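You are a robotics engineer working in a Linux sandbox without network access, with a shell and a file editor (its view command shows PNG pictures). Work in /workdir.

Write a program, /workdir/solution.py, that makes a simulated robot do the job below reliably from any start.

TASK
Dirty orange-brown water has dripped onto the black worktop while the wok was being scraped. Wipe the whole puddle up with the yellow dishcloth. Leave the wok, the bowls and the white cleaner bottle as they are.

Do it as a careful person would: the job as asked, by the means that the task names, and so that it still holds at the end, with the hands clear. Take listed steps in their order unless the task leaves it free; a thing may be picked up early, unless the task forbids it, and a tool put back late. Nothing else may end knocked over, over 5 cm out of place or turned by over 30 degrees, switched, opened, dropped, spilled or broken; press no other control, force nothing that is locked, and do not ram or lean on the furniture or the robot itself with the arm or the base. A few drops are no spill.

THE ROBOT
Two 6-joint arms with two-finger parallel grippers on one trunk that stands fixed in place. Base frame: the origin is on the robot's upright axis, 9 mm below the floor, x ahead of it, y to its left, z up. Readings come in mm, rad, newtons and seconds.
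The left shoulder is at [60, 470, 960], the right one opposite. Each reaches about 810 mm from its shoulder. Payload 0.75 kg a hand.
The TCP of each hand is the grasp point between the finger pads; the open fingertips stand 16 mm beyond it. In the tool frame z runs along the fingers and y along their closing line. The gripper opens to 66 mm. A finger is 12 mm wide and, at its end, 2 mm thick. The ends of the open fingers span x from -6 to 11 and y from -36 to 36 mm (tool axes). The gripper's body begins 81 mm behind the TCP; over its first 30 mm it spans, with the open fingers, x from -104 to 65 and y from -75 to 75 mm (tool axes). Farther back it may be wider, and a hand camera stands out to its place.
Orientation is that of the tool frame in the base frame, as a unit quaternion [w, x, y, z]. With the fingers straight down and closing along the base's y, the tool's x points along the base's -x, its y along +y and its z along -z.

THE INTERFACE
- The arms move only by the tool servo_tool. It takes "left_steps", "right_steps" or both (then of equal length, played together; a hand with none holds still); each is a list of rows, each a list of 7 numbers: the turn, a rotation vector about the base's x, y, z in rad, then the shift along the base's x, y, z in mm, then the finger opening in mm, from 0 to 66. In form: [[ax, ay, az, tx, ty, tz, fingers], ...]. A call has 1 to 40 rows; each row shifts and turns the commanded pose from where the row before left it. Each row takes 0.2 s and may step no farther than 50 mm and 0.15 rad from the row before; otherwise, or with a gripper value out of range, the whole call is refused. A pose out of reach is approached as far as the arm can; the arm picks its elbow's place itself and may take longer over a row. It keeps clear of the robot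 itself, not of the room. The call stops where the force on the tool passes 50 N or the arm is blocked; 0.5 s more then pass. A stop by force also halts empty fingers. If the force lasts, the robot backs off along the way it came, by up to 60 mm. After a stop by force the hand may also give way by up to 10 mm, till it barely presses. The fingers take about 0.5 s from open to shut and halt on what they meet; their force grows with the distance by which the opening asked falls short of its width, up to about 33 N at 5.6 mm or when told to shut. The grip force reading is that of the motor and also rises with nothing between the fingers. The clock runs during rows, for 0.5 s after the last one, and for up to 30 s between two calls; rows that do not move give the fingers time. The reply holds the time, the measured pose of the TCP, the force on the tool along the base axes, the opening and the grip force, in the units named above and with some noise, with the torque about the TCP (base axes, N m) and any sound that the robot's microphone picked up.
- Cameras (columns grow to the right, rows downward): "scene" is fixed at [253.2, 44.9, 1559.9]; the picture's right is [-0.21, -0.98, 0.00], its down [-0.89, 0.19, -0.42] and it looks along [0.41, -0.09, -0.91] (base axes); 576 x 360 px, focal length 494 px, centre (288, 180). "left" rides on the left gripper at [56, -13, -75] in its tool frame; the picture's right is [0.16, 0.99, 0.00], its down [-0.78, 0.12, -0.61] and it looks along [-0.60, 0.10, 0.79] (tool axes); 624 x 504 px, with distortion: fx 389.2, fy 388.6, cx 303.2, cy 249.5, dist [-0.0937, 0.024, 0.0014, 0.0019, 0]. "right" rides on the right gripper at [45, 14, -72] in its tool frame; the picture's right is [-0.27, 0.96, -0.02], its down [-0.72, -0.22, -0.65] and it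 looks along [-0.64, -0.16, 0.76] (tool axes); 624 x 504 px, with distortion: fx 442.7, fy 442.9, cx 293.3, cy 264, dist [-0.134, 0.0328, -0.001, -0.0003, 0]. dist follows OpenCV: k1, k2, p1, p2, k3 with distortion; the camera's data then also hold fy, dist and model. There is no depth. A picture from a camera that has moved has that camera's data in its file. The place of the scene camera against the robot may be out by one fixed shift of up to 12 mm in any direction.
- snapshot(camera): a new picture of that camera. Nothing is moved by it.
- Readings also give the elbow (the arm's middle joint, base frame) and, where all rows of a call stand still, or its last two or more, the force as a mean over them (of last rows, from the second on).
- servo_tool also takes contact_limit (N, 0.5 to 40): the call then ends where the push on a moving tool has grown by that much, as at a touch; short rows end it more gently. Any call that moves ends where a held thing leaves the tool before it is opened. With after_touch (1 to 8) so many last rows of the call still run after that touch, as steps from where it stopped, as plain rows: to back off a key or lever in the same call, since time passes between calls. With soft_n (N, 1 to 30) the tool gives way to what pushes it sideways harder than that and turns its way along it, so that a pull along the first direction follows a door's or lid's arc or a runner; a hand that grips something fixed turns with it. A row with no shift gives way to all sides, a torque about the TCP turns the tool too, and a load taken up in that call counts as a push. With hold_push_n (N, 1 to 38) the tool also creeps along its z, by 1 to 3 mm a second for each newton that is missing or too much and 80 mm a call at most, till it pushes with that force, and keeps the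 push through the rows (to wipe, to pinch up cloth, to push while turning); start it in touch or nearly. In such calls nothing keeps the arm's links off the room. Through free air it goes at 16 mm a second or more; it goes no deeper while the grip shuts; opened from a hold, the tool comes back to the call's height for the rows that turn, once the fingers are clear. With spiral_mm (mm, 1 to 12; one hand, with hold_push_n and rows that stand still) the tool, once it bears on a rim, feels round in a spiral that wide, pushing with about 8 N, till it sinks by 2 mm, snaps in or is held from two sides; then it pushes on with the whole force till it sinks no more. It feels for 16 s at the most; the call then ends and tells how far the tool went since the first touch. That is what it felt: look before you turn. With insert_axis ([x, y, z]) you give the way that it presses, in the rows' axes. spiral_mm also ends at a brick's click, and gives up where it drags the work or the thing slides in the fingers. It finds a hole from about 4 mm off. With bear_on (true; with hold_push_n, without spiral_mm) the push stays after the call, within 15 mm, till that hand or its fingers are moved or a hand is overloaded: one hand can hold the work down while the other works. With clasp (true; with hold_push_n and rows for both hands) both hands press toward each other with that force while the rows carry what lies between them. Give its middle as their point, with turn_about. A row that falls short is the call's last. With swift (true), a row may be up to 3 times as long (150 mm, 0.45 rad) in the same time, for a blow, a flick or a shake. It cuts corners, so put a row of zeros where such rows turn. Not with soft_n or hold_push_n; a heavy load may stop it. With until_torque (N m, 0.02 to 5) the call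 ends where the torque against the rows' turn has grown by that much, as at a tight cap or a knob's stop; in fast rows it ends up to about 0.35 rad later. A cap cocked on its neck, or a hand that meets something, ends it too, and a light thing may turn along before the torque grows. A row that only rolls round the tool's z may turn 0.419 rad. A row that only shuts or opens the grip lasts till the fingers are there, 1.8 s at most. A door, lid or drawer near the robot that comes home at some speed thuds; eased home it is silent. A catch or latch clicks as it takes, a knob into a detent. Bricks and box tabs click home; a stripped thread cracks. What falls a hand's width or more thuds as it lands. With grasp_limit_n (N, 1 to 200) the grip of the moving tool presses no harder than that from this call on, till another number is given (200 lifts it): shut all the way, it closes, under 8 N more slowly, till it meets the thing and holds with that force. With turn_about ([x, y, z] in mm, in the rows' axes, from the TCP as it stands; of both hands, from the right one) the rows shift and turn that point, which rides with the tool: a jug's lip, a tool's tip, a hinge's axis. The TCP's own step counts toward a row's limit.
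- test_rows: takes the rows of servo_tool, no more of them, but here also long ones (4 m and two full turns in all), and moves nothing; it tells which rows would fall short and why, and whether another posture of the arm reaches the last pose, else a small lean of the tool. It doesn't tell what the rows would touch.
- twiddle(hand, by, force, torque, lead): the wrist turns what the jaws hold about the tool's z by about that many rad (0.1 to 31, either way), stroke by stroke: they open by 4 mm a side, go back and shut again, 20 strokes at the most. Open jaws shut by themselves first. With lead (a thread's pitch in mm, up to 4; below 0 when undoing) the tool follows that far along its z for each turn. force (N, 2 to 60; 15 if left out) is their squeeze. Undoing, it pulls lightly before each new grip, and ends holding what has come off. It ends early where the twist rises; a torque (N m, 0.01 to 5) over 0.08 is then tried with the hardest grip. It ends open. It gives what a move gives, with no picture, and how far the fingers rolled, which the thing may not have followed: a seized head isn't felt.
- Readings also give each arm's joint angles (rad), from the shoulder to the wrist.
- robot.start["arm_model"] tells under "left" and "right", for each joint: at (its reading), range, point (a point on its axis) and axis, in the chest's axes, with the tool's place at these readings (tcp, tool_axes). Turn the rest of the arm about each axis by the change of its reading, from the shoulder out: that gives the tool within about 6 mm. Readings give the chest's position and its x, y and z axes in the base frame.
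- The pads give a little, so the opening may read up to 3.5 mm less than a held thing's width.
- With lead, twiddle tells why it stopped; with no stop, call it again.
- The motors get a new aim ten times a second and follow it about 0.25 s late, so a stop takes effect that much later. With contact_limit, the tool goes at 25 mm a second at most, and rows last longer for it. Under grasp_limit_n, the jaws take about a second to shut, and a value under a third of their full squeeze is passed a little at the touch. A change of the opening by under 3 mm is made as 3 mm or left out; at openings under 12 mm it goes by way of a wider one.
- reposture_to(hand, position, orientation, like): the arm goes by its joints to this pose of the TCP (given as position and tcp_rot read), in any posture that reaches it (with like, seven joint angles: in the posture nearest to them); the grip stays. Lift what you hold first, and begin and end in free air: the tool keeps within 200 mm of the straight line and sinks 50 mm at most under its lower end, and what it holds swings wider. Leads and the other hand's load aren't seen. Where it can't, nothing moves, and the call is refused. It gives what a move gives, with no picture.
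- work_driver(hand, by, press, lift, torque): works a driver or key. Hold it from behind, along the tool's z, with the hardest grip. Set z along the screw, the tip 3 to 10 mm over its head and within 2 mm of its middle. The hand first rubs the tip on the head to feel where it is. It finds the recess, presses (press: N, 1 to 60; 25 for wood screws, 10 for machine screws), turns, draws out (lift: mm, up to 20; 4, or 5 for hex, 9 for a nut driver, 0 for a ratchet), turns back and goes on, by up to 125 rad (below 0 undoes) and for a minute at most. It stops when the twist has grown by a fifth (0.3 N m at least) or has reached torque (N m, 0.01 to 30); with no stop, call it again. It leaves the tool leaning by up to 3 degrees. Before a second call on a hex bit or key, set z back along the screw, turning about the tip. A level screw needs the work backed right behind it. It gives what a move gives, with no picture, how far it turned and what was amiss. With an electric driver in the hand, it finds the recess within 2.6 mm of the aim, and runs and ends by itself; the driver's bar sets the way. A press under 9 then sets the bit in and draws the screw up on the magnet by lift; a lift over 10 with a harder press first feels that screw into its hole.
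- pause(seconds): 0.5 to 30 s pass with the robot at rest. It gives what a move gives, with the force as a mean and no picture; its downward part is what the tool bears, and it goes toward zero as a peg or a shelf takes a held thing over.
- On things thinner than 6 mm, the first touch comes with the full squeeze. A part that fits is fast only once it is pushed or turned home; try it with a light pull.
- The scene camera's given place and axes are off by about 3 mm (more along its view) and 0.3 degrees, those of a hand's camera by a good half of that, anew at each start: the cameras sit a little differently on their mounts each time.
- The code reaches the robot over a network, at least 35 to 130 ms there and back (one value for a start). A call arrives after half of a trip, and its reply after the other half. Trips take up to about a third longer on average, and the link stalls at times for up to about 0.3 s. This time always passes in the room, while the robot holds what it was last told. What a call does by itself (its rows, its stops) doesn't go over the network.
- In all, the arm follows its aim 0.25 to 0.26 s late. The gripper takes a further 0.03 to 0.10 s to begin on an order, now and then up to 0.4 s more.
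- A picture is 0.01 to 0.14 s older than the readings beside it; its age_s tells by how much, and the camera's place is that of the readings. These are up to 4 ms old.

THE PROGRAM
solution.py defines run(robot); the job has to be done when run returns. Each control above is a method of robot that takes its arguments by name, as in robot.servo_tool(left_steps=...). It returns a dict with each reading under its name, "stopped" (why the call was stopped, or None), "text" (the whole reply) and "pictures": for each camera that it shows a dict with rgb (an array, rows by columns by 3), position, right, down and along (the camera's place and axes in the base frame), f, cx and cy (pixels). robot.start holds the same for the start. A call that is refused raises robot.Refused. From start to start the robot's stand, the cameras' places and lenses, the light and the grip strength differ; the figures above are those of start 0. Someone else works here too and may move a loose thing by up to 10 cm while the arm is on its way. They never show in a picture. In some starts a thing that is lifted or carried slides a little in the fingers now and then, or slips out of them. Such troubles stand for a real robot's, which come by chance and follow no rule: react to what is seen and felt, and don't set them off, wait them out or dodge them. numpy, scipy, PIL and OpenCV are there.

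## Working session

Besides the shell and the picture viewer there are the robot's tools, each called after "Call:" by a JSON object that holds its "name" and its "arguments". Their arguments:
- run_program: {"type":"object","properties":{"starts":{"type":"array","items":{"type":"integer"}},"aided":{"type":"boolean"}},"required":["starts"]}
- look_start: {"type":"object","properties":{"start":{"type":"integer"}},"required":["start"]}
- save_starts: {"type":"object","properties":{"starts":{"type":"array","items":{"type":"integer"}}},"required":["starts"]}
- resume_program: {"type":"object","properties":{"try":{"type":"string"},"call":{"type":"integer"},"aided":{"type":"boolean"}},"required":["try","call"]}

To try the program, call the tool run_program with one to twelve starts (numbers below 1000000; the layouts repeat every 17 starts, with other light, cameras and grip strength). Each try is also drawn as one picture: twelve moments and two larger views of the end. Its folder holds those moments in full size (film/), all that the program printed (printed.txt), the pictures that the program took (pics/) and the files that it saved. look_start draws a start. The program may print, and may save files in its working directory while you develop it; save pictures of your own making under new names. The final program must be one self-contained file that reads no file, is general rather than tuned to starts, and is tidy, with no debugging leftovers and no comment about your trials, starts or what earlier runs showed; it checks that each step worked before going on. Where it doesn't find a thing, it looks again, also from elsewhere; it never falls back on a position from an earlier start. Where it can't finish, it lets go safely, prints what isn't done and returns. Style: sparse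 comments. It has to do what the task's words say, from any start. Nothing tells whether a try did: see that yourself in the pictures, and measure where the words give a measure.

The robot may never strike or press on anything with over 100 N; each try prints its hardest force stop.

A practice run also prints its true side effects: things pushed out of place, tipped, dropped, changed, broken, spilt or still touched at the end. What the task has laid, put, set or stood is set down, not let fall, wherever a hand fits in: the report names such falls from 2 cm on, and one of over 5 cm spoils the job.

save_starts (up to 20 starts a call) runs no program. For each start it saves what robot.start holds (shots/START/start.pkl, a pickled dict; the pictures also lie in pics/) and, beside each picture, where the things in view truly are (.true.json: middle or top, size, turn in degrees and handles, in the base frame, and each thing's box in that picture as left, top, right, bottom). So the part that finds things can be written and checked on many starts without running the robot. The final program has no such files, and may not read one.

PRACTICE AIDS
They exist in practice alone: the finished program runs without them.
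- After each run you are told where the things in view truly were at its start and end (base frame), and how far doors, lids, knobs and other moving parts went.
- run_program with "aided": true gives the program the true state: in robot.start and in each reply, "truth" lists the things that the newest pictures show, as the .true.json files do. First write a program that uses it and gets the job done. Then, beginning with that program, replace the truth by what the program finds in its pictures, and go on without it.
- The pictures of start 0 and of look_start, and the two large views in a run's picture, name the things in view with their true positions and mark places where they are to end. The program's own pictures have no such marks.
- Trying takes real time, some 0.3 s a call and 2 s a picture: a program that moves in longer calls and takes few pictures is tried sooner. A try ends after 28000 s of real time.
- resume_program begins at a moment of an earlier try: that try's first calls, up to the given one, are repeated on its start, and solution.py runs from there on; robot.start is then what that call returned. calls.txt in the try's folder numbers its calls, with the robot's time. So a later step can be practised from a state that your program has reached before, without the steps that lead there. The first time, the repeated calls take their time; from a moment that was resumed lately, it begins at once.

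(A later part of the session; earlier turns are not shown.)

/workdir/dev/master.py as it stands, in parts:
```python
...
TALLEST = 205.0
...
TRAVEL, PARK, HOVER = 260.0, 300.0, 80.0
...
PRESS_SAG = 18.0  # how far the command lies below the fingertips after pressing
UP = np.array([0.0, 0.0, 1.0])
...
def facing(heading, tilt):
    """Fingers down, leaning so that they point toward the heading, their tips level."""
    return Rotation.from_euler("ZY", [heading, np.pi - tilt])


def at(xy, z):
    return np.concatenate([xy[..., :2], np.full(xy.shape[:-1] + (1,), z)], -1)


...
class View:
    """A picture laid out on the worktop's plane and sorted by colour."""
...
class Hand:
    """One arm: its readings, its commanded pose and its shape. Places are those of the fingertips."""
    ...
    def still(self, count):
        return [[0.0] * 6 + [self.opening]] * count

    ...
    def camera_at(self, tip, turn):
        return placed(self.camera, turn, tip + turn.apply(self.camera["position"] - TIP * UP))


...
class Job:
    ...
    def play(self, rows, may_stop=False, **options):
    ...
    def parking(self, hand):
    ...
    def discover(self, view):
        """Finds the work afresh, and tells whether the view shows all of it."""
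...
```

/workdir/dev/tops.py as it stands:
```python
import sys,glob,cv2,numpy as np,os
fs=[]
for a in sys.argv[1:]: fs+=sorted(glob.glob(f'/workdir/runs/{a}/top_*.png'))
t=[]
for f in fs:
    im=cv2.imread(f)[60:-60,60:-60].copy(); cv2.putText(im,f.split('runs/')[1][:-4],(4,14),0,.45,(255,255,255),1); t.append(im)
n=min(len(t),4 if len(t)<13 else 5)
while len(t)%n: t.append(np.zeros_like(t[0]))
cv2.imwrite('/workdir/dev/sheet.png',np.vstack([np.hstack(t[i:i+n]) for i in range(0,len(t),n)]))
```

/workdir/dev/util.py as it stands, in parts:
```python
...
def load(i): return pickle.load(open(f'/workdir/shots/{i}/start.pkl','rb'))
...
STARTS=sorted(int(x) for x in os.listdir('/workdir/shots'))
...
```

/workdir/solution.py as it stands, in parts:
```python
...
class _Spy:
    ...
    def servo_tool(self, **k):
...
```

View /workdir/dev/sheet.png

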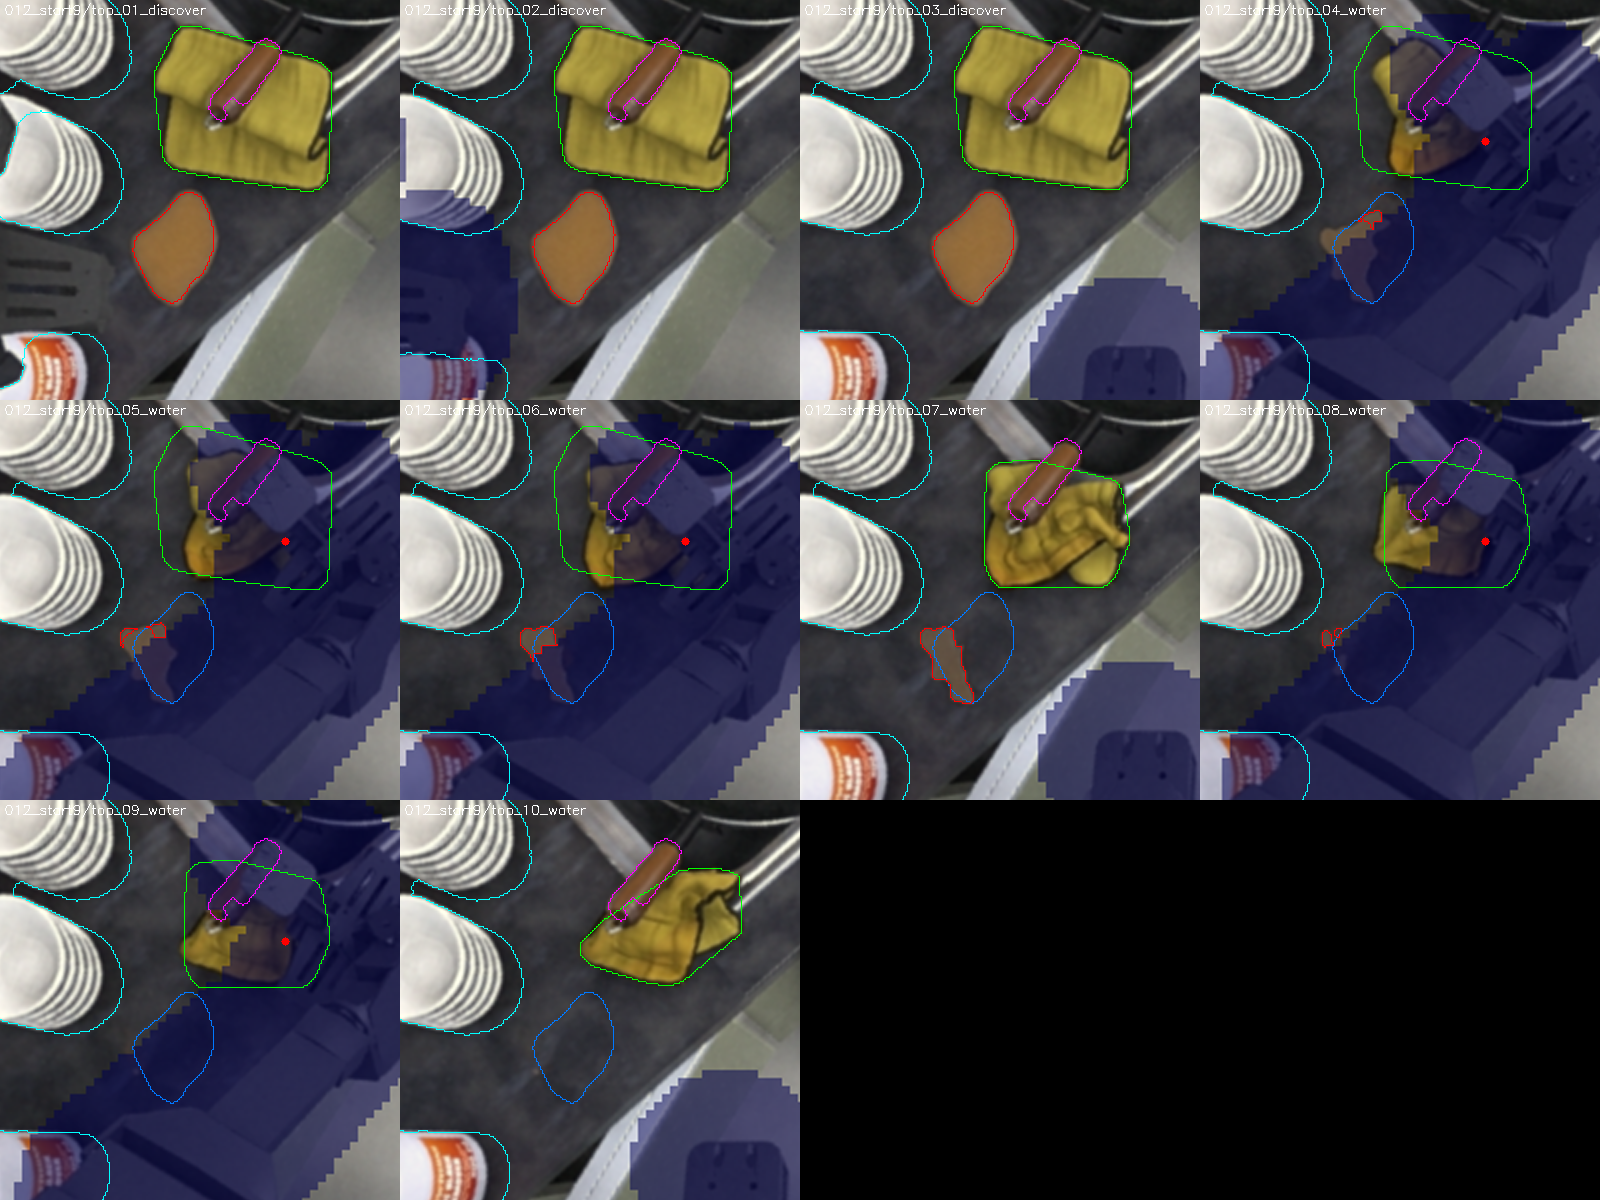

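```bash
cd /workdir && cut -c1-150 runs/012_start0/log.txt | grep -v bear_down; ls runs/012_start9/film runs/012_start9/pics | tr '\n' ' '; python3 dev/tops.py 012_start0
```

```text
discover True cloth 24260.0 puddle 6016.0
   2.0 travel/look/survey                 l n= 6 tip [ 233.  298. 1057.] err [ 4. -3.  2.] rot [ 0.  0. -0.] F [10. -8.  3.] w 65.9 
   2.0 travel/look/survey                 r n= 6 tip [ 234. -296. 1058.] err [4. 5. 3.] rot [-0. -0.  0.] F [ 7. 10.  4.] w 65.9 
discover True cloth 24408.0 puddle 6008.0
stance right [ 0.65  0.2  -0.73] grasp [594. -90.] short 126 cost 126
   6.3 take_cloth/use_cloth/work          r n=17 tip [ 540. -108.  828.] err [-1. -2.  4.] rot [ 0. -0.  1.] F [-1.  0.  5.] w 60.2 
   7.7 move/take_cloth/use_cloth          r n= 3 tip [ 560. -103.  797.] err [-4. -4. -1.] rot [-0.  0.  0.] F [-12. -10.   6.] w 60.2 
  11.2 move/take_cloth/use_cloth          r n=15 tip [604. -84. 772.] err [-6.  1. 25.] rot [ 0. -2.  2.] F [14. 11. -3.] w 60.2 stopped in row 15 (ri
  18.6 press/take_cloth/use_cloth         r n= 3 tip [607. -82. 773.] err [ 2.  2. 17.] rot [ 2. -3.  2.] F [-6. -4. 12.] w 6.4 
  21.4 move/slide/use_cloth               r n=11 tip [592.  -5. 779.] err [-1. -3.  3.] rot [ 1. -2.  1.] F [-16. -18.   8.] w 6.4 
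  24.8 let_go/work/run                    r n=13 tip [ 519.  -26. 1011.] err [  4.   3. -24.] rot [-1. -0.  2.] F [ 0.  0. -8.] w 45.4 
  27.4 travel/look/survey                 r n=10 tip [ 235. -294. 1062.] err [5. 7. 7.] rot [ 1. -2.  1.] F [7. 9. 5.] w 65.9 
water 6008.0 cloth 19664.0 [630. -32.] home [646. -82.]
stance left [ 0.43 -0.53 -0.73] grasp [586. -26.] short 31 cost 9
  31.9 take_cloth/use_cloth/work          l n=18 tip [552.  18. 827.] err [ 1.  2. -5.] rot [ 0.  1. -0.] F [-13.  11.   5.] w 60.2 
  33.3 move/take_cloth/use_cloth          l n= 3 tip [568.  -1. 801.] err [ 2.  1. -5.] rot [ 0.  1. -0.] F [-17.  15.   5.] w 60.2 
  36.4 move/take_cloth/use_cloth          l n=14 tip [595. -33. 777.] err [-1.  7. 22.] rot [-1. -1. -0.] F [ 23. -20.  -2.] w 60.2 stopped in row 13 
  40.0 press/take_cloth/use_cloth         l n= 3 tip [599. -35. 777.] err [ 4. -1. 18.] rot [-2. -2. -0.] F [-4.  5. 10.] w 8.3 
  42.1 move/slide/wipe                    l n= 7 tip [607.  -4. 781.] err [-3. -1.  2.] rot [-1. -1. -0.] F [-7.  4.  4.] w 7.7 
  49.9 press/wipe/use_cloth               l n=22 tip [584. 101. 774.] err [  5. -16.  13.] rot [-3. -4. -0.] F [  8. -11.  10.] w 7.7 
  53.7 press/wipe/use_cloth               l n=16 tip [624.   9. 778.] err [ 6.  4. 17.] rot [-2. -2.  0.] F [-19.  15.  11.] w 7.7 
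  58.5 press/wipe/use_cloth               l n=21 tip [583. 102. 773.] err [  5. -15.  12.] rot [-3. -4. -1.] F [  9. -11.   8.] w 7.7 
  62.5 press/wipe/use_cloth               l n=17 tip [617.   1. 778.] err [ 7.  4. 17.] rot [-2. -2.  0.] F [-18.  15.  11.] w 7.7 
  64.9 move/slide/use_cloth               l n= 9 tip [571. -45. 785.] err [1. 5. 4.] rot [-1. -1. -0.] F [-14.  15.   6.] w 7.7 
water 512.0 cloth 19664.0 [630. -32.] home [646. -82.]
  68.4 move/slide/wipe                    l n=13 tip [638.  53. 785.] err [-3.  0.  4.] rot [-1. -1. -1.] F [-18.   9.   6.] w 7.7 
  73.0 press/wipe/use_cloth               l n= 6 tip [641.  64. 777.] err [ -1. -13.  16.] rot [-2. -2. -1.] F [ 14. -12.   5.] w 7.7 
  74.6 press/wipe/use_cloth               l n= 5 tip [651.  57. 778.] err [ 9.  4. 17.] rot [-2. -3.  1.] F [-18.  12.  13.] w 7.7 
  76.8 press/wipe/use_cloth               l n= 8 tip [620.  78. 776.] err [10. -7. 14.] rot [-3. -4.  0.] F [15. -8.  8.] w 7.7 
  79.2 press/wipe/use_cloth               l n= 9 tip [650.  59. 778.] err [ 8.  5. 17.] rot [-2. -3.  0.] F [-18.  12.  12.] w 7.7 
  82.6 move/slide/use_cloth               l n=14 tip [570. -47. 782.] err [1. 4. 1.] rot [-1. -1. -0.] F [-17.  17.   7.] w 7.7 
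water 380.0 cloth 19664.0 [630. -32.] home [646. -82.]
  86.1 move/slide/wipe                    l n=13 tip [639.  61. 784.] err [-3.  0.  3.] rot [-1. -1. -0.] F [-18.  11.   7.] w 7.7 
  91.1 press/wipe/use_cloth               l n= 8 tip [618.  79. 778.] err [ 8. -6. 16.] rot [-3. -3.  0.] F [ 16. -10.   6.] w 7.7 
  93.3 press/wipe/use_cloth               l n= 8 tip [647.  63. 779.] err [ 5.  2. 17.] rot [-2. -2.  0.] F [-20.  12.  12.] w 7.7 
  96.5 press/wipe/use_cloth               l n=13 tip [586. 106. 775.] err [  8. -11.  12.] rot [-3. -3.  0.] F [10. -9.  8.] w 7.7 
  99.5 press/wipe/use_cloth               l n=12 tip [645.  62. 779.] err [ 3.  1. 17.] rot [-2. -2.  0.] F [-20.  11.  10.] w 7.7 
 102.9 move/slide/use_cloth               l n=14 tip [570. -47. 786.] err [0. 4. 4.] rot [-1. -1. -0.] F [-12.  13.   6.] w 7.7 
water 316.0 cloth 19664.0 [630. -32.] home [646. -82.]
 106.5 let_go/work/run                    l n=13 tip [ 521.   13. 1012.] err [  3.  -3. -23.] rot [ 1.  1. -1.] F [ 2. -3. -8.] w 44.5 
 109.1 travel/look/survey                 l n=10 tip [ 236.  296. 1065.] err [ 5. -5. 10.] rot [ 1. -2. -1.] F [ 7. -9.  5.] w 65.6 
water 816.0 cloth 15288.0 [614. -45.] home [646. -82.]
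stance left [ 0.66 -0.18 -0.73] grasp [530. -26.] short 12 cost 38
 113.5 take_cloth/use_cloth/work          l n=17 tip [476. -13. 850.] err [-1. -1. 11.] rot [ 0. -2. -0.] F [-0. -2.  5.] w 59.5 
 114.8 move/take_cloth/use_cloth          l n= 3 tip [498. -16. 819.] err [-3.  2.  6.] rot [ 1. -2. -0.] F [-12.  16.   5.] w 59.5 
 118.2 move/take_cloth/use_cloth          l n=14 tip [544. -31. 766.] err [-3.  0.  4.] rot [ 0. -2. -1.] F [-15.  22.   7.] w 59.5 
 122.5 press/take_cloth/use_cloth         l n= 3 tip [547. -33. 763.] err [ 1. -2. 16.] rot [ 0. -2. -0.] F [-4.  4.  9.] w 7.0 
 125.8 move/slide/wipe                    l n=13 tip [621.  63. 769.] err [-4.  1.  1.] rot [ 1. -1. -0.] F [-11.   9.   5.] w 7.0 
 132.2 press/wipe/use_cloth               l n=15 tip [612. 118. 765.] err [  1. -23.  16.] rot [-2. -4. -2.] F [  8. -14.   8.] w 7.0 
 135.2 press/wipe/use_cloth               l n=12 tip [646.  64. 766.] err [ 4.  3. 18.] rot [-0. -3. -0.] F [-16.  16.  10.] w 7.0 
 139.2 press/wipe/use_cloth               l n=17 tip [595. 117. 763.] err [  1. -23.  14.] rot [-2. -4. -2.] F [  8. -14.   7.] w 7.0 
 142.6 press/wipe/use_cloth               l n=14 tip [629.  64. 766.] err [ 3.  2. 17.] rot [-0. -3. -0.] F [-14.  16.  11.] w 7.0 
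 146.2 move/slide/use_cloth               l n=15 tip [529. -46. 774.] err [-1.  4.  5.] rot [ 1. -2.  0.] F [-10.  15.   6.] w 7.0 
water 0.0 cloth 15288.0 [614. -45.] home [646. -82.]
 149.8 let_go/work/run                    l n=13 tip [ 453.  -30. 1015.] err [  3.  -5. -20.] rot [ 2. -1. -0.] F [ 2. -1. -7.] w 45.1 
 152.4 travel/look/survey                 l n=10 tip [ 233.  295. 1065.] err [ 3. -5. 10.] rot [ 1. -2. -0.] F [ 6. -9.  5.] w 65.9 
water 0.0 cloth 18516.0 [588. -49.] home [646. -82.]
stance right [ 0.53  0.05 -0.85] grasp [546. -58.] short 0 cost -32
 156.8 take_cloth/use_cloth/work          r n=17 tip [505. -56. 843.] err [1. 6. 8.] rot [ 1. -2.  1.] F [2. 3. 5.] w 60.2 
 158.2 move/take_cloth/use_cloth          r n= 3 tip [520. -58. 807.] err [-2.  2.  2.] rot [ 0. -2.  1.] F [-13. -14.   5.] w 60.2 
 161.5 move/take_cloth/use_cloth          r n=14 tip [555. -50. 772.] err [-4.  7. 26.] rot [ 2. -3.  1.] F [17. 18.  1.] w 60.2 stopped in row 14 (ri
 165.3 press/take_cloth/use_cloth         r n= 3 tip [556. -45. 772.] err [ 0.  5. 17.] rot [ 2. -4.  1.] F [-4. -2.  9.] w 8.6 
 168.0 move/slide/use_cloth               r n=10 tip [ 598. -105.  778.] err [-4.  1.  4.] rot [ 1. -2.  2.] F [-12.  -9.   5.] w 8.3 
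 171.4 let_go/work/run                    r n=13 tip [ 538. -106. 1016.] err [  3.   4. -19.] rot [-0. -2.  1.] F [ 2. -0. -8.] w 45.4 
 173.8 travel/look/survey                 r n= 9 tip [ 276. -344. 1065.] err [ 7.  6. 10.] rot [ 2. -4.  0.] F [10.  6.  5.] w 65.9 
water 0.0 cloth 17000.0 [617. -85.] home [646. -82.]
runs/012_start9/film: 00_0s.png 01_17s.png 02_34s.png 03_55s.png 04_62s.png 05_85s.png 06_91s.png 07_113s.png 08_127s.png 09_151s.png 10_164s.png 11_185s.png  runs/012_start9/pics: 000_left.json 000_left.png 000_right.json 000_right.png 000_scene.json 000_scene.png 002_scene.json 002_scene.png 011_scene.json 011_scene.png 013_scene.json 013_scene.png 024_scene.json 024_scene.png 038_scene.json 038_scene.png 039_scene.json 039_scene.png 054_scene.json 054_scene.png 055_scene.json 055_scene.png 069_scene.json 069_scene.png 073_scene.json 073_scene.png 076_scene.json 076_scene.png 082_scene.json 082_scene.png 095_scene.json 095_scene.png 096_scene.json 096_scene.png 109_scene.json 109_scene.png 112_scene.json 112_scene.png 
```

View /workdir/dev/sheet.png

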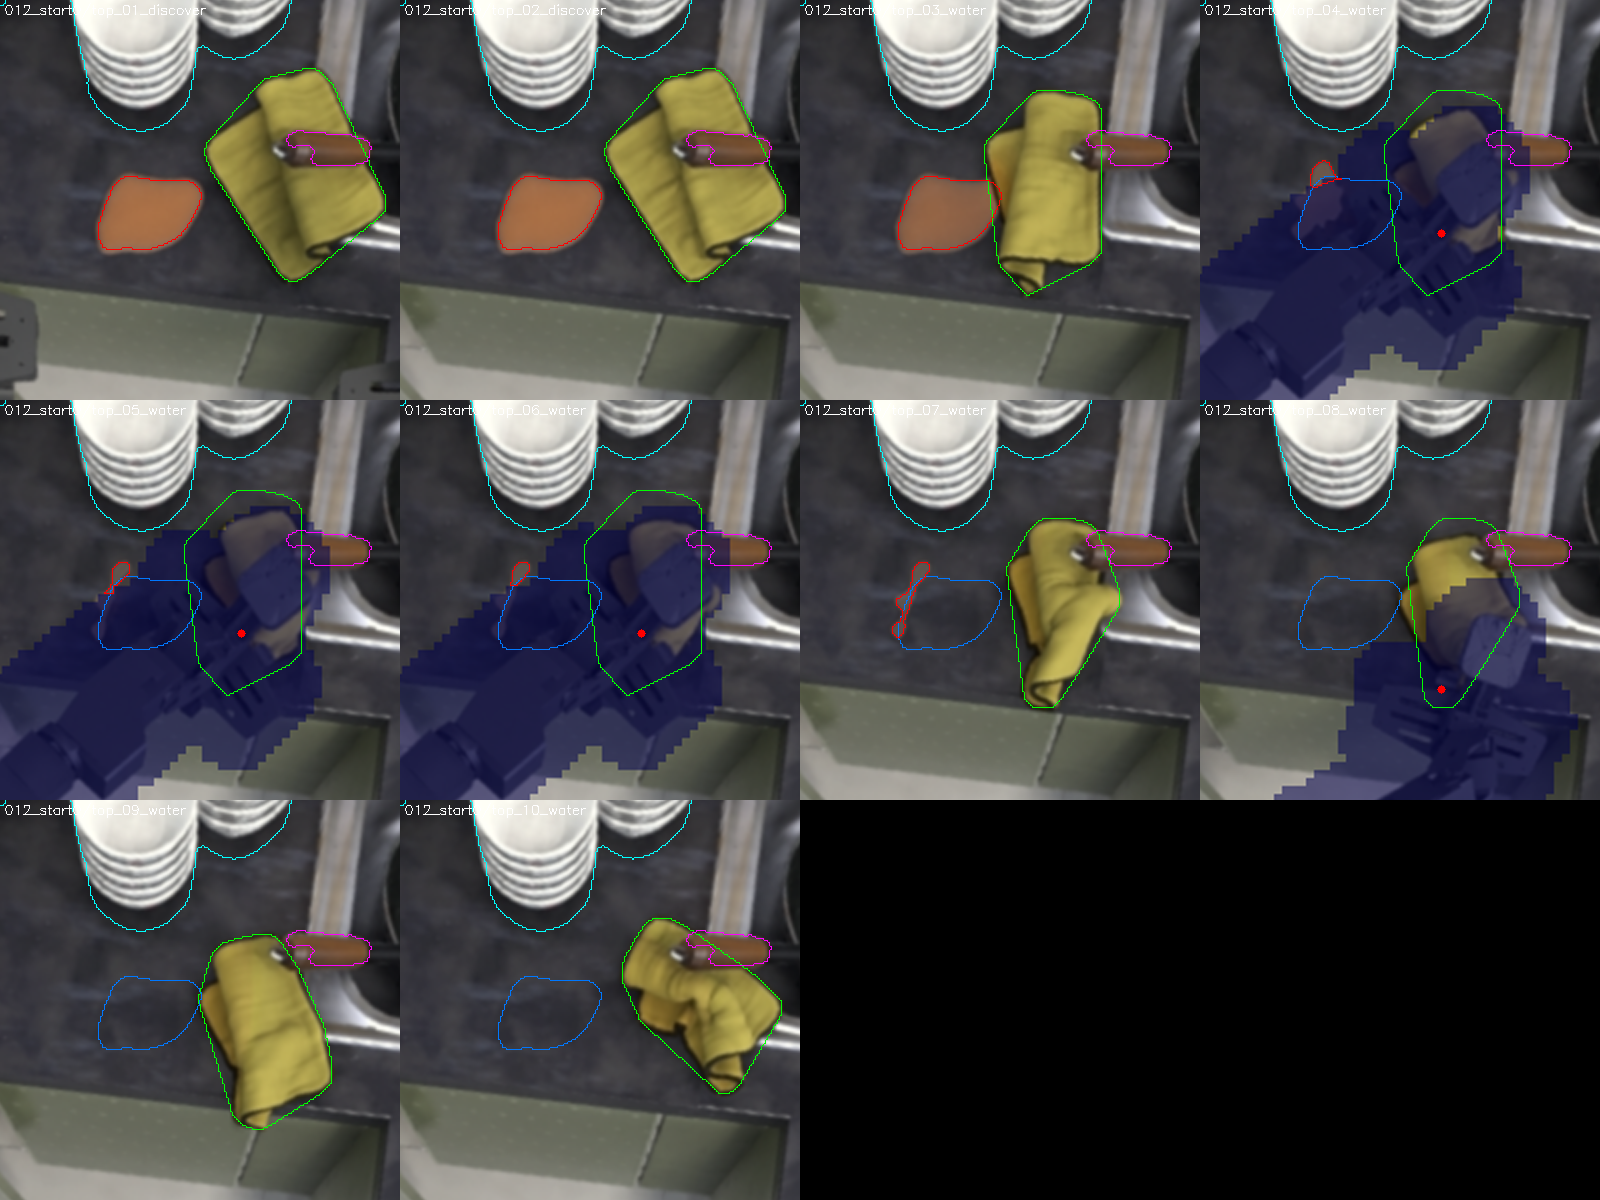

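View /workdir/runs/012_start9/film.png

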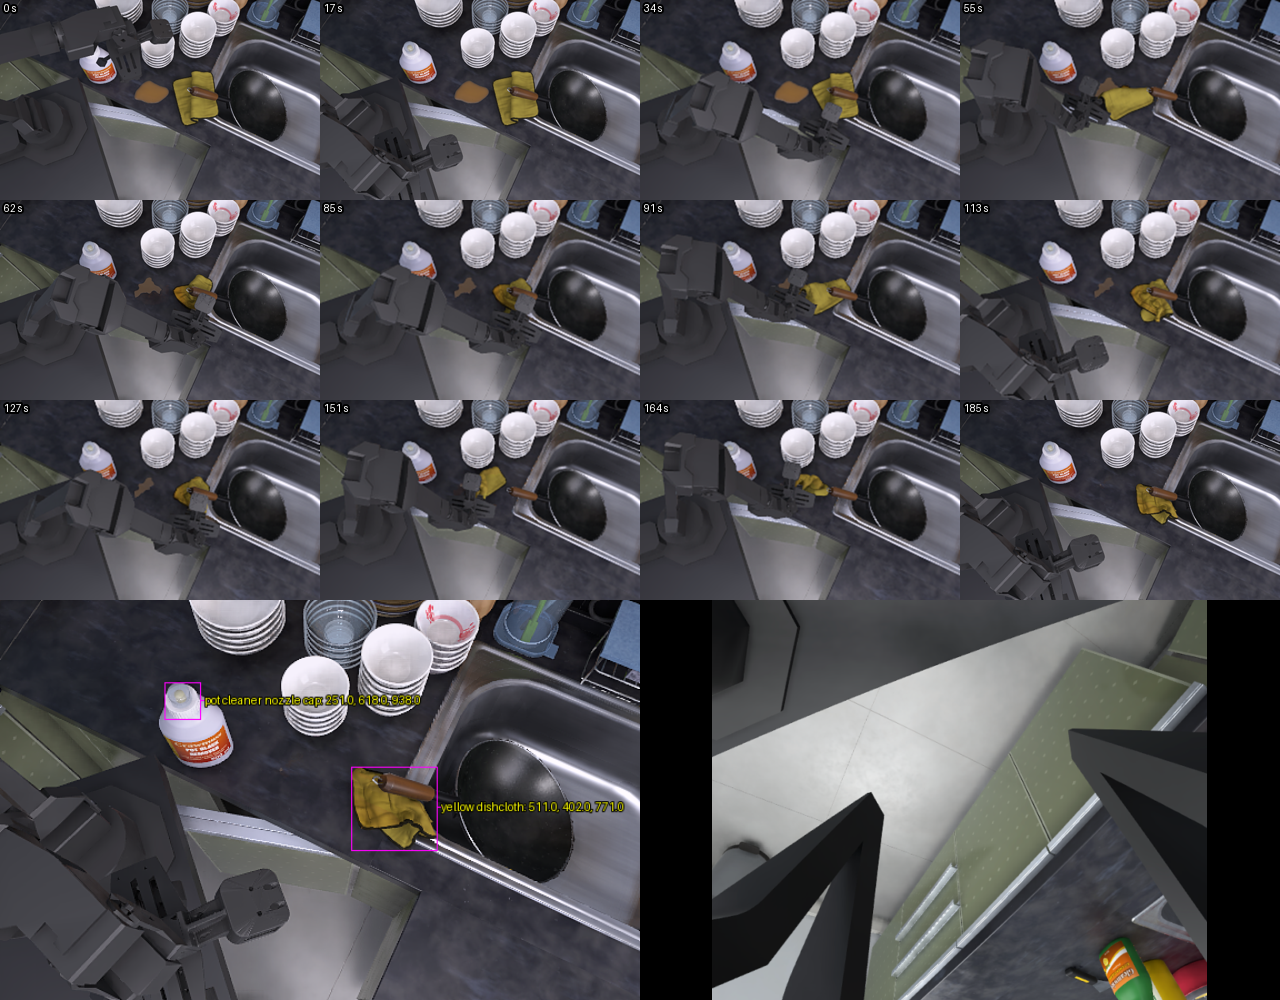

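```bash
cd /workdir && cat dev/master.py > solution.py && cat >> solution.py <<'EOF'


def run(robot):
    job = Job(robot)
    top = job.top
    job.discover(View(top.grid, robot.start["pictures"]["scene"], job.balance["scene"]))
    rows = {}
    for hand in job.hands:
        tip, turn = job.parking(hand)
        print(hand.name, hand.tip, tip)
        r = []
        if hand.tip[2] < top.z + TALLEST + 25:
            r = hand.rows(at(hand.tip, top.z + PARK), hand.aim_turn, 35) + hand.still(1)
        rows[hand] = r + hand.rows(tip, turn, 40)
        print(np.round(rows[hand], 2))
        t = robot.test_rows(**{hand.name + "_steps": rows[hand]})
        print({k: v for k, v in t.items() if k != "pictures"})
    n = max(map(len, rows.values()))
    r = robot.servo_tool(**{h.name + "_steps": s + h.still(n - len(s)) for h, s in rows.items()})
    print({k: v for k, v in r.items() if k != "pictures"})
EOF
```

```text
(no output)
```

Call:
{"name": "run_program", "arguments": {"starts": [9,5], "aided": true}}

```text
start 9: the program ran to its end; ended at 1 s after 3 calls; force stops 0; side effects: none; picture: runs/013_start9/film.png
truly, at the start (base frame, mm): yellow dishcloth middle [519.0, 423.0, 768.0], its own corners [[446.0, 349.0, 762.0], [563.0, 340.0, 765.0], [605.0, 488.0, 765.0], [470.0, 504.0, 762.0]], 73% lying open; pot cleaner nozzle cap middle [251.0, 618.0, 938.0], turned -13.0 degrees; rose-pattern rice bowl middle [451.0, 600.0, 855.0], turned 106.0 degrees; pot cleaner bottle middle [251.0, 618.0, 847.0], turned -13.0 degrees; rose-pattern rice bowl middle [451.0, 600.0, 838.0], turned -134.0 degrees; rose-pattern rice bowl middle [451.0, 600.0, 821.0], turned -44.0 degrees; rose-pattern rice bowl middle [451.0, 600.0, 804.0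], turned -134.0 degrees; rose-pattern rice bowl middle [451.0, 600.0, 787.0], turned -164.0 degrees; plain rice bowl middle [583.0, 590.0, 881.0], turned 72.0 degrees; plain rice bowl middle [583.0, 590.0, 863.0], turned -78.0 degrees; plain rice bowl middle [583.0, 590.0, 844.0], turned 72.0 degrees; plain rice bowl middle [583.0, 590.0, 826.0], turned 132.0 degrees; glass bowl middle [537.0, 710.0, 855.0], turned 102.0 degrees; plain rice bowl middle [583.0, 590.0, 807.0], turned 132.0 degrees; glass bowl middle [537.0, 710.0, 838.0], turned -138.0 degrees; plain rice bowl middle [583.0, 590.0, 789.0], turned 102.0 degrees
truly, at the end (base frame, mm): yellow dishcloth middle [519.0, 423.0, 768.0], its own corners [[446.0, 349.0, 762.0], [563.0, 340.0, 765.0], [605.0, 488.0, 765.0], [470.0, 504.0, 762.0]], 73% lying open; pot cleaner nozzle cap middle [251.0, 618.0, 938.0], turned -13.0 degrees; pot cleaner bottle middle [251.0, 618.0, 847.0], turned -13.0 degrees; rose-pattern rice bowl middle [451.0, 600.0, 855.0], turned 106.0 degrees; rose-pattern rice bowl middle [451.0, 600.0, 838.0], turned -134.0 degrees; rose-pattern rice bowl middle [451.0, 600.0, 821.0], turned -44.0 degrees; rose-pattern rice bowl middle [451.0, 600.0, 804.0], turned -134.0 degrees; rose-pattern rice bowl middle [451.0, 600.0, 787.0], turned -164.0 degrees; plain rice bowl middle [583.0, 590.0, 881.0], turned 72.0 degrees; plain rice bowl middle [583.0, 590.0, 863.0], turned -78.0 degrees; plain rice bowl middle [583.0, 590.0, 844.0], turned 72.0 degrees; glass bowl middle [537.0, 710.0, 855.0], turned 102.0 degrees; plain rice bowl middle [583.0, 590.0, 826.0], turned 132.0 degrees; white soup bowl middle [391.0, 814.0, 859.0], turned 137.0 degrees; glass bowl middle [537.0, 710.0,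 838.0], turned -138.0 degrees; white soup bowl middle [391.0, 814.0, 842.0], turned -103.0 degrees
768.0], 'corners': [[605.0, 488.0, 765.0], [470.0, 504.0, 762.0], [446.0, 349.0, 762.0], [563.0, 340.0, 765.0]], 'top_z': 791.0, 'own_corners': [[446.0, 349.0, 762.0], [563.0, 340.0, 765.0], [605.0, 488.0, 765.0], [470.0, 504.0, 762.0]], 'lies_open': 0.73}, {'name': 'pot cleaner nozzle cap', 'centre': [251.0, 618.0, 938.0], 'size': [47.0, 47.0, 40.0], 'yaw': -13.0, 'tilt': 0, 'foot_top_z': [918.0, 958.0]}, {'name': 'pot cleaner bottle', 'centre': [251.0, 618.0, 847.0], 'size': [100.0, 68.0, 176.0], 'yaw': -13.0, 'tilt': 0, 'foot_top_z': [759.0, 935.0]}, {'name': 'rose-pattern rice bowl', 'centre': [451.0, 600.0, 855.0], 'size': [108.0, 108.0, 56.0], 'yaw': 106.0, 'tilt': 0, 'foot_top_z': [827.0, 883.0]}, {'name': 'rose-pattern rice bowl', 'centre': [451.0, 600.0, 838.0], 'size': [108.0, 108.0, 56.0], 'yaw': -134.0, 'tilt': 0, 'foot_top_z': [810.0, 866.0]}, {'name': 'rose-pattern rice bowl', 'centre': [451.0, 600.0, 821.0], 'size': [108.0, 108.0, 56.0], 'yaw': -44.0, 'tilt': 0, 'foot_top_z': [793.0, 849.0]}, {'name': 'rose-pattern rice bowl', 'centre': [451.0, 600.0, 804.0], 'size': [108.0, 108.0, 56.0], 'yaw': -134.0, 'tilt': 0, 'foot_top_z': [776.0, 832.0]}, {'name': 'rose-pattern rice bowl', 'centre': [451.0, 600.0, 787.0], 'size': [108.0, 108.0, 56.0], 'yaw': -164.0, 'tilt': 0, 'foot_top_z': [759.0, 815.0]}, {'name': 'plain rice bowl', 'centre': [583.0, 590.0, 881.0], 'size': [112.0, 112.0, 60.0], 'yaw': 72.0, 'tilt': 0, 'foot_top_z': [851.0, 911.0]}, {'name': 'plain rice bowl', 'centre': [583.0, 590.0, 863.0], 'size': [112.0, 112.0, 60.0], 'yaw': -78.0, 'tilt': 0, 'foot_top_z': [833.0, 893.0]}, {'name': 'plain rice bowl', 'centre': [583.0, 590.0, 844.0], 'size': [112.0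, 112.0, 60.0], 'yaw': 72.0, 'tilt': 0, 'foot_top_z': [814.0, 874.0]}, {'name': 'glass bowl', 'centre': [537.0, 710.0, 855.0], 'size': [123.0, 123.0, 56.0], 'yaw': 102.0, 'tilt': 0, 'foot_top_z': [827.0, 883.0]}, {'name': 'plain rice bowl', 'centre': [583.0, 590.0, 826.0], 'size': [112.0, 112.0, 60.0], 'yaw': 132.0, 'tilt': 0, 'foot_top_z': [796.0, 856.0]}, {'name': 'white soup bowl', 'centre': [391.0, 814.0, 859.0], 'size': [160.0, 160.0, 64.0], 'yaw': 137.0, 'tilt': 0, 'foot_top_z': [827.0, 891.0]}, {'name': 'glass bowl', 'centre': [537.0, 710.0, 838.0], 'size': [123.0, 123.0, 56.0], 'yaw': -138.0, 'tilt': 0, 'foot_top_z': [810.0, 866.0]}, {'name': 'white soup bowl', 'centre': [391.0, 814.0, 842.0], 'size': [160.0, 160.0, 64.0], 'yaw': -103.0, 'tilt': 0, 'foot_top_z': [810.0, 874.0]}]}

start 5: the program ran to its end; ended at 2 s after 3 calls; force stops 0; side effects: none; picture: runs/013_start5/film.png
truly, at the start (base frame, mm): yellow dishcloth middle [533.0, -787.0, 768.0], its own corners [[461.0, -712.0, 761.0], [449.0, -828.0, 764.0], [596.0, -875.0, 765.0], [616.0, -740.0, 761.0]], 73% lying open
truly, at the end (base frame, mm): yellow dishcloth middle [533.0, -787.0, 768.0], its own corners [[461.0, -712.0, 761.0], [449.0, -828.0, 764.0], [596.0, -875.0, 765.0], [616.0, -740.0, 761.0]], 73% lying open
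'own_corners': [[461.0, -712.0, 761.0], [449.0, -828.0, 764.0], [596.0, -875.0, 765.0], [616.0, -740.0, 761.0]], 'lies_open': 0.73}]}
{'stopped': None, 'text': "time: 1.6\nleft_position: [287.9, -27.6, 1020.3]\nleft_tcp_rot: [0.0, 0.001, 1.0, -0.001]\nleft_force: [-3.4, 8.0, -0.4]\nleft_ft_torque: [-0.24, -0.19, -0.01]\nleft_gripper_width: 65.9\nleft_grip_force: 0.0\nleft_joint angles: [1.141, 0.909, 0.0, 0.239, 0.002, 1.991, 1.14]\nleft_elbow: [174.1, 220.9, 1097.2]\nleft hand out of reach, approached as far as the arm can: row 3 (row 3: the arm is stretched; short by 25.0 mm and 0.0 rad)\nright_position: [329.0, -453.5, 1062.2]\nright_tcp_rot: [-0.016, 0.0, 1.0, -0.001]\nright_force: [2.0, -1.5, -9.7]\nright_ft_torque: [0.12, -0.32, 0.02]\nright_gripper_width: 65.9\nright_grip_force: 0.0\nright_joint angles: [0.061, -0.274, 0.0, 1.855, 0.002, 1.595, 0.059]\nright_elbow: [35.9, -471.0, 1264.8]\nleft joints allow a turn about the tool's z of: [4.189, -1.92]\nright joints allow a turn about the tool's z of: [2.967, -2.967]\nchest position: [-0.2, -0.1, 960.1]\nchest axes: [[1.0, 0.0, 0.0], [0.0, 1.0, 0.0], [0.0, 0.0, 1.0]]", 'time': 1.6, 'left_position': [287.9, -27.6, 1020.3], 'left_tcp_rot': [0.0, 0.001, 1.0, -0.001], 'left_force': [-3.4, 8.0, -0.4], 'left_ft_torque': [-0.24, -0.19, -0.01], 'left_gripper_width': 65.9, 'left_grip_force': 0.0, 'left_joint angles': [1.141, 0.909, 0.0, 0.239, 0.002, 1.991, 1.14], 'left_elbow': [174.1, 220.9, 1097.2], 'left hand out of reach, approached as far as the arm can': 'row 3 (row 3: the arm is stretched; short by 25.0 mm and 0.0 rad)', 'right_position': [329.0, -453.5, 1062.2], 'right_tcp_rot': [-0.016, 0.0, 1.0, -0.001], 'right_force': [2.0, -1.5, -9.7], 'right_ft_torque': [0.12, -0.32, 0.02], 'right_gripper_width': 65.9, 'right_grip_force':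 0.0, 'right_joint angles': [0.061, -0.274, 0.0, 1.855, 0.002, 1.595, 0.059], 'right_elbow': [35.9, -471.0, 1264.8], "left joints allow a turn about the tool's z of": [4.189, -1.92], "right joints allow a turn about the tool's z of": [2.967, -2.967], 'chest position': [-0.2, -0.1, 960.1], 'chest axes': [[1.0, 0.0, 0.0], [0.0, 1.0, 0.0], [0.0, 0.0, 1.0]], 'truth': [{'name': 'yellow dishcloth', 'centre': [533.0, -787.0, 768.0], 'corners': [[596.0, -875.0, 765.0], [616.0, -740.0, 761.0], [461.0, -712.0, 761.0], [449.0, -828.0, 764.0]], 'top_z': 790.0, 'own_corners': [[461.0, -712.0, 761.0], [449.0, -828.0, 764.0], [596.0, -875.0, 765.0], [616.0, -740.0, 761.0]], 'lies_open': 0.73}]}
```

```bash
cd /workdir && cat dev/master.py > solution.py && cat >> solution.py <<'EOF'


def run(robot):
    job = Job(robot)
    hand = job.hands[1]
    out = []
    for tilt in (25, 33, 38, 43, 48, 53):
        turn = facing(np.radians(-80), np.radians(tilt))
        hand.opening = 6.0
        if tilt == 25:
            job.play({hand: hand.rows(np.array([290, -540, 1000.0]), turn, 40)})
        job.play({hand: hand.rows(np.array([290, -540, 800.0]), turn, 25)})
        job.play({hand: hand.rows(np.array([290, -540, 745.0]), turn, 5)}, contact_limit=10, may_stop=True)
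        for _ in range(2):
            job.play({hand: hand.still(4)}, hold_push_n=4, insert_axis=[0, 0, -1])
        hand.aim = at(hand.aim, hand.tcp[2] - PRESS_SAG)
        print(tilt, hand.tip.round(1), np.degrees(np.arccos(-hand.turn.apply(UP)[2])).round(1), hand.camera_at(hand.tip, hand.turn)["position"].round())
        job.play({hand: hand.rows(np.array([290, -540, 810.0]), turn, 25)})
    print(hand.camera["position"])
EOF
```

```text
(no output)
```

Call:
{"name": "run_program", "arguments": {"starts": [8,25], "aided": true}}

```text
start 8: the program ran to its end; ended at 53 s after 31 calls; force stops 0; side effects: none; picture: runs/014_start8/film.png
truly, at the start (base frame, mm): yellow dishcloth middle [456.0, -136.0, 759.0], its own corners [[353.0, -144.0, 752.0], [434.0, -228.0, 755.0], [564.0, -145.0, 755.0], [474.0, -43.0, 752.0]], 73% lying open; pot cleaner nozzle cap middle [438.0, 255.0, 928.0], turned -119.0 degrees; pot cleaner bottle middle [438.0, 255.0, 837.0], turned -119.0 degrees; rose-pattern rice bowl middle [526.0, 43.0, 845.0], turned 38.0 degrees; rose-pattern rice bowl middle [526.0, 43.0, 828.0], turned 158.0 degrees; rose-pattern rice bowl middle [526.0, 43.0, 811.0], turned -112.0 degrees; rose-pattern rice bowl middle [526.0, 43.0, 794.0], turned 158.0 degrees; rose-pattern rice bowl middle [526.0, 43.0, 777.0], turned 128.0 degrees; white soup bowl middle [612.0, 215.0, 849.0], turned 78.0 degrees; white soup bowl middle [612.0, 215.0, 832.0], turned -162.0 degrees; white soup bowl middle [612.0, 215.0, 815.0], turned -72.0 degrees; white soup bowl middle [612.0, 215.0, 798.0], turned -162.0 degrees; white soup bowl middle [612.0, 215.0, 781.0], turned 168.0 degrees; glass bowl middle [661.0, 66.0, 845.0],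 turned 60.0 degrees; plain rice bowl middle [616.0, -54.0, 872.0], turned 30.0 degrees; glass bowl middle [661.0, 66.0, 828.0], turned -180.0 degrees
truly, at the end (base frame, mm): yellow dishcloth middle [456.0, -136.0, 759.0], its own corners [[353.0, -144.0, 752.0], [434.0, -228.0, 755.0], [564.0, -145.0, 755.0], [474.0, -43.0, 752.0]], 73% lying open; pot cleaner nozzle cap middle [438.0, 255.0, 928.0], turned -119.0 degrees; pot cleaner bottle middle [438.0, 255.0, 837.0], turned -119.0 degrees; rose-pattern rice bowl middle [526.0, 43.0, 845.0], turned 38.0 degrees; rose-pattern rice bowl middle [526.0, 43.0, 828.0], turned 158.0 degrees; rose-pattern rice bowl middle [526.0, 43.0, 811.0], turned -112.0 degrees; rose-pattern rice bowl middle [526.0, 43.0, 794.0], turned 158.0 degrees; rose-pattern rice bowl middle [526.0, 43.0, 777.0], turned 128.0 degrees; white soup bowl middle [612.0, 215.0, 849.0], turned 78.0 degrees; white soup bowl middle [612.0, 215.0, 832.0], turned -162.0 degrees; white soup bowl middle [612.0, 215.0, 815.0], turned -72.0 degrees; white soup bowl middle [612.0, 215.0, 798.0], turned -162.0 degrees; white soup bowl middle [612.0, 215.0, 781.0], turned 168.0 degrees; glass bowl middle [661.0, 66.0, 845.0], turned 60.0 degrees; plain rice bowl middle [616.0, -54.0, 872.0], turned 30.0 degrees; glass bowl middle [661.0, 66.0, 828.0], turned -180.0 degrees
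25 [ 291.5 -540.1  750.1] 26.0 [ 284. -458.  804.]
33 [ 289.7 -540.1  753. ] 34.1 [ 282. -451.  795.]
38 [ 285.9 -541.   756.3] 39.1 [ 278. -449.  790.]
43 [ 286.8 -540.3  754.8] 44.2 [ 278. -445.  781.]
48 [ 286.3 -541.1  754.8] 49.1 [ 277. -444.  772.]
53 [ 289.  -539.   760.7] 54.1 [ 280. -441.  770.]
[ 50.27326444   8.08602299 -68.75009175]

start 25: the program ran to its end; ended at 51 s after 31 calls; force stops 0; side effects: none; picture: runs/014_start25/film.png
truly, at the start (base frame, mm): yellow dishcloth middle [456.0, -136.0, 759.0], its own corners [[353.0, -144.0, 752.0], [434.0, -228.0, 755.0], [564.0, -145.0, 755.0], [474.0, -43.0, 752.0]], 73% lying open; pot cleaner nozzle cap middle [438.0, 255.0, 928.0], turned -119.0 degrees; rose-pattern rice bowl middle [526.0, 43.0, 845.0], turned 38.0 degrees; pot cleaner bottle middle [438.0, 255.0, 837.0], turned -119.0 degrees; rose-pattern rice bowl middle [526.0, 43.0, 828.0], turned 158.0 degrees; rose-pattern rice bowl middle [526.0, 43.0, 811.0], turned -112.0 degrees; rose-pattern rice bowl middle [526.0, 43.0, 794.0], turned 158.0 degrees; rose-pattern rice bowl middle [526.0, 43.0, 777.0], turned 128.0 degrees; white soup bowl middle [612.0, 215.0, 849.0], turned 78.0 degrees; plain rice bowl middle [616.0, -54.0, 872.0], turned 30.0 degrees; white soup bowl middle [612.0, 215.0, 832.0], turned -162.0 degrees; plain rice bowl middle [616.0, -54.0, 853.0], turned -120.0 degrees; white soup bowl middle [612.0, 215.0, 815.0], turned -72.0 degrees; plain rice bowl middle [616.0, -54.0, 835.0], turned 30.0 degrees; glass bowl middle [661.0, 66.0, 845.0], turned 60.0 degrees; white soup bowl middle [612.0, 215.0, 798.0], turned -162.0 degrees
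truly, at the end (base frame, mm): yellow dishcloth middle [456.0, -136.0, 759.0], its own corners [[353.0, -144.0, 752.0], [434.0, -228.0, 755.0], [564.0, -145.0, 755.0], [474.0, -43.0, 752.0]], 73% lying open; pot cleaner nozzle cap middle [438.0, 255.0, 928.0], turned -119.0 degrees; rose-pattern rice bowl middle [526.0, 43.0, 845.0], turned 38.0 degrees; pot cleaner bottle middle [438.0, 255.0, 837.0], turned -119.0 degrees; rose-pattern rice bowl middle [526.0, 43.0, 828.0], turned 158.0 degrees; rose-pattern rice bowl middle [526.0, 43.0, 811.0], turned -112.0 degrees; rose-pattern rice bowl middle [526.0, 43.0, 794.0], turned 158.0 degrees; rose-pattern rice bowl middle [526.0, 43.0, 777.0], turned 128.0 degrees; white soup bowl middle [612.0, 215.0, 849.0], turned 78.0 degrees; plain rice bowl middle [616.0, -54.0, 872.0], turned 30.0 degrees; white soup bowl middle [612.0, 215.0, 832.0], turned -162.0 degrees; spray bottle middle [466.0, -852.0, 884.0], turned -108.0 degrees; plain rice bowl middle [616.0, -54.0, 853.0], turned -120.0 degrees; white soup bowl middle [612.0, 215.0, 815.0], turned -72.0 degrees; plain rice bowl middle [616.0, -54.0, 835.0], turned 30.0 degrees; glass bowl middle [661.0, 66.0, 845.0], turned 60.0 degrees
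25 [ 290.9 -541.2  750.6] 26.1 [ 286. -455.  808.]
33 [ 288.8 -541.1  754. ] 33.9 [ 283. -448.  799.]
38 [ 285.6 -541.7  755.5] 39.0 [ 279. -445.  792.]
43 [ 286.9 -541.8  755.1] 44.0 [ 279. -442.  783.]
48 [ 287.2 -542.3  754.4] 48.9 [ 279. -441.  773.]
53 [ 289.8 -541.3  762.3] 54.0 [ 282. -439.  772.]
[ 52.18350773  11.21649227 -72.77693194]
```

```bash
cd /workdir/dev && cat p2.py; python3 - <<'EOF'
from util import *
import master as M
a=[]
for i in STARTS:
    s=load(i)
    a.append([M.Hand(n,s).camera['position'] for n in ('left','right')])
a=np.array(a)
print(a.min(0),a.max(0),a.mean(0),a.std(0))
print([ (i,np.round([load(i)[n+'_position'] for n in ('left','right')]).tolist()) for i in range(17)])
EOF
```

```text
from util import *
import sys,time
sys.path.insert(0,'/workdir')
import solution as S
class Fake:
    def __init__(s,st): s.start=st
ims=[]
sel=[int(a) for a in sys.argv[1:]] or STARTS
for i in sel:
    s=load(i); c,M=frame(i); p=s['pictures']['scene']; t0=time.time()
    J=S.Job(Fake(s)); w=J.top; v=S.View(w.grid,p,J.balance['scene'])
    T=lambda q:(M@(np.r_[q[:2],c[2] if len(q)==2 else q[2]]-c))
    ok=J.discover(v); t1=time.time()
    im=np.clip(v.rgb[:,:,::-1],0,255).astype(np.uint8).copy()
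    msg=f'{i} {int(ok)} '
    if w.cloth.any() and np.linalg.norm(T(w.centre(w.cloth)))>45: msg+=' BADCLOTH'
    if w.puddle.any() and np.linalg.norm(T(w.centre(w.puddle))-[-53,140,0])>30: msg+=' BADPUDDLE'
    if w.puddle.any():
        try:
            st=J.choose_stance(28); pt=M@st.pointing
            room=w.clearance(*st.hand.spheres(S.at(st.grasp,w.z+10),st.turn,60))
            msg+=f'{st.hand.name[0]} head {np.degrees(S.bearing(pt)):.0f} tilt {np.degrees(np.arccos(-pt[2])):.0f} grasp {T(st.grasp)[:2].round()} room {room:.0f} short {st.short:.0f} cost {st.cost:.0f}'
            for q in st.free: im[w.cell(q)]=255
            cv2.circle(im,tuple(int(a) for a in w.cell(st.grasp)[::-1]),3,(0,0,255),-1)
            J.home=J.resting_place(); q=st.grasp
            for sk in J.strokes()+[[st.grasp+J.homeward]]:
                for e in sk:
                    r=np.vstack([q,st.route(q,e,8)]); q=r[-1]
                    cv2.polylines(im,[np.array(w.cell(r)).T[:,::-1].astype(np.int32).copy()],False,(255,80,0),1)
        except (S.GiveUp,S.Retry) as e: msg+=str(e)
    for m,col in((w.cloth,(0,255,0)),(w.wood,(0,0,255)),(w.room==0,(255,0,255))):
        cv2.drawContours(im,cv2.findContours(m.astype(np.uint8),cv2.RETR_LIST,1)[0],-1,col,1)
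    if len(sel)<40 or 'BAD' in msg or not ok or 'head' not in msg: print(msg,f'{t1-t0:.1f} {time.time()-t1:.1f}s')
    a,b=w.cell(c+np.array([0,120,0])@M)
    im=cv2.getRectSubPix(im,(280,200),(float(b),float(a)))[::-1,::-1].copy(); cv2.putText(im,str(i),(3,15),0,0.6,(0,0,255),2); ims.append(im)
while len(ims)%6: ims.append(ims[0]*0)
cv2.imwrite('sheet.png',np.vstack([np.hstack(ims[k:k+6]) for k in range(0,len(ims),6)]))
[[ 42.6 -21.2 -75.7]
 [ 43.4   5.8 -74.1]] [[ 55.7  -7.6 -69.3]
 [ 57.1  18.3 -67.8]] [[ 49.5 -13.4 -72.5]
 [ 50.4  12.1 -70.8]] [[3.2 3.4 1.9]
 [3.1 3.6 1.8]]
[(0, [[370.0, 195.0, 1025.0], [330.0, -128.0, 1012.0]]), (1, [[381.0, 173.0, 984.0], [333.0, -120.0, 1007.0]]), (2, [[374.0, 187.0, 971.0], [343.0, -85.0, 985.0]]), (3, [[374.0, 186.0, 1011.0], [325.0, -142.0, 1059.0]]), (4, [[376.0, 269.0, 988.0], [337.0, -108.0, 1030.0]]), (5, [[288.0, -28.0, 941.0], [328.0, -454.0, 968.0]]), (6, [[403.0, 111.0, 959.0], [390.0, -239.0, 984.0]]), (7, [[448.0, 284.0, 992.0], [342.0, -92.0, 985.0]]), (8, [[395.0, 138.0, 975.0], [439.0, -280.0, 996.0]]), (9, [[329.0, 494.0, 1008.0], [288.0, 32.0, 973.0]]), (10, [[344.0, 86.0, 1018.0], [405.0, -314.0, 996.0]]), (11, [[357.0, 219.0, 1022.0], [388.0, -155.0, 962.0]]), (12, [[332.0, 123.0, 1041.0], [366.0, -203.0, 1034.0]]), (13, [[352.0, 48.0, 1036.0], [311.0, -168.0, 1062.0]]), (14, [[358.0, 215.0, 1056.0], [382.0, -168.0, 967.0]]), (15, [[404.0, 108.0, 954.0], [407.0, -246.0, 984.0]]), (16, [[364.0, 207.0, 972.0], [326.0, -137.0, 1034.0]])]
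```

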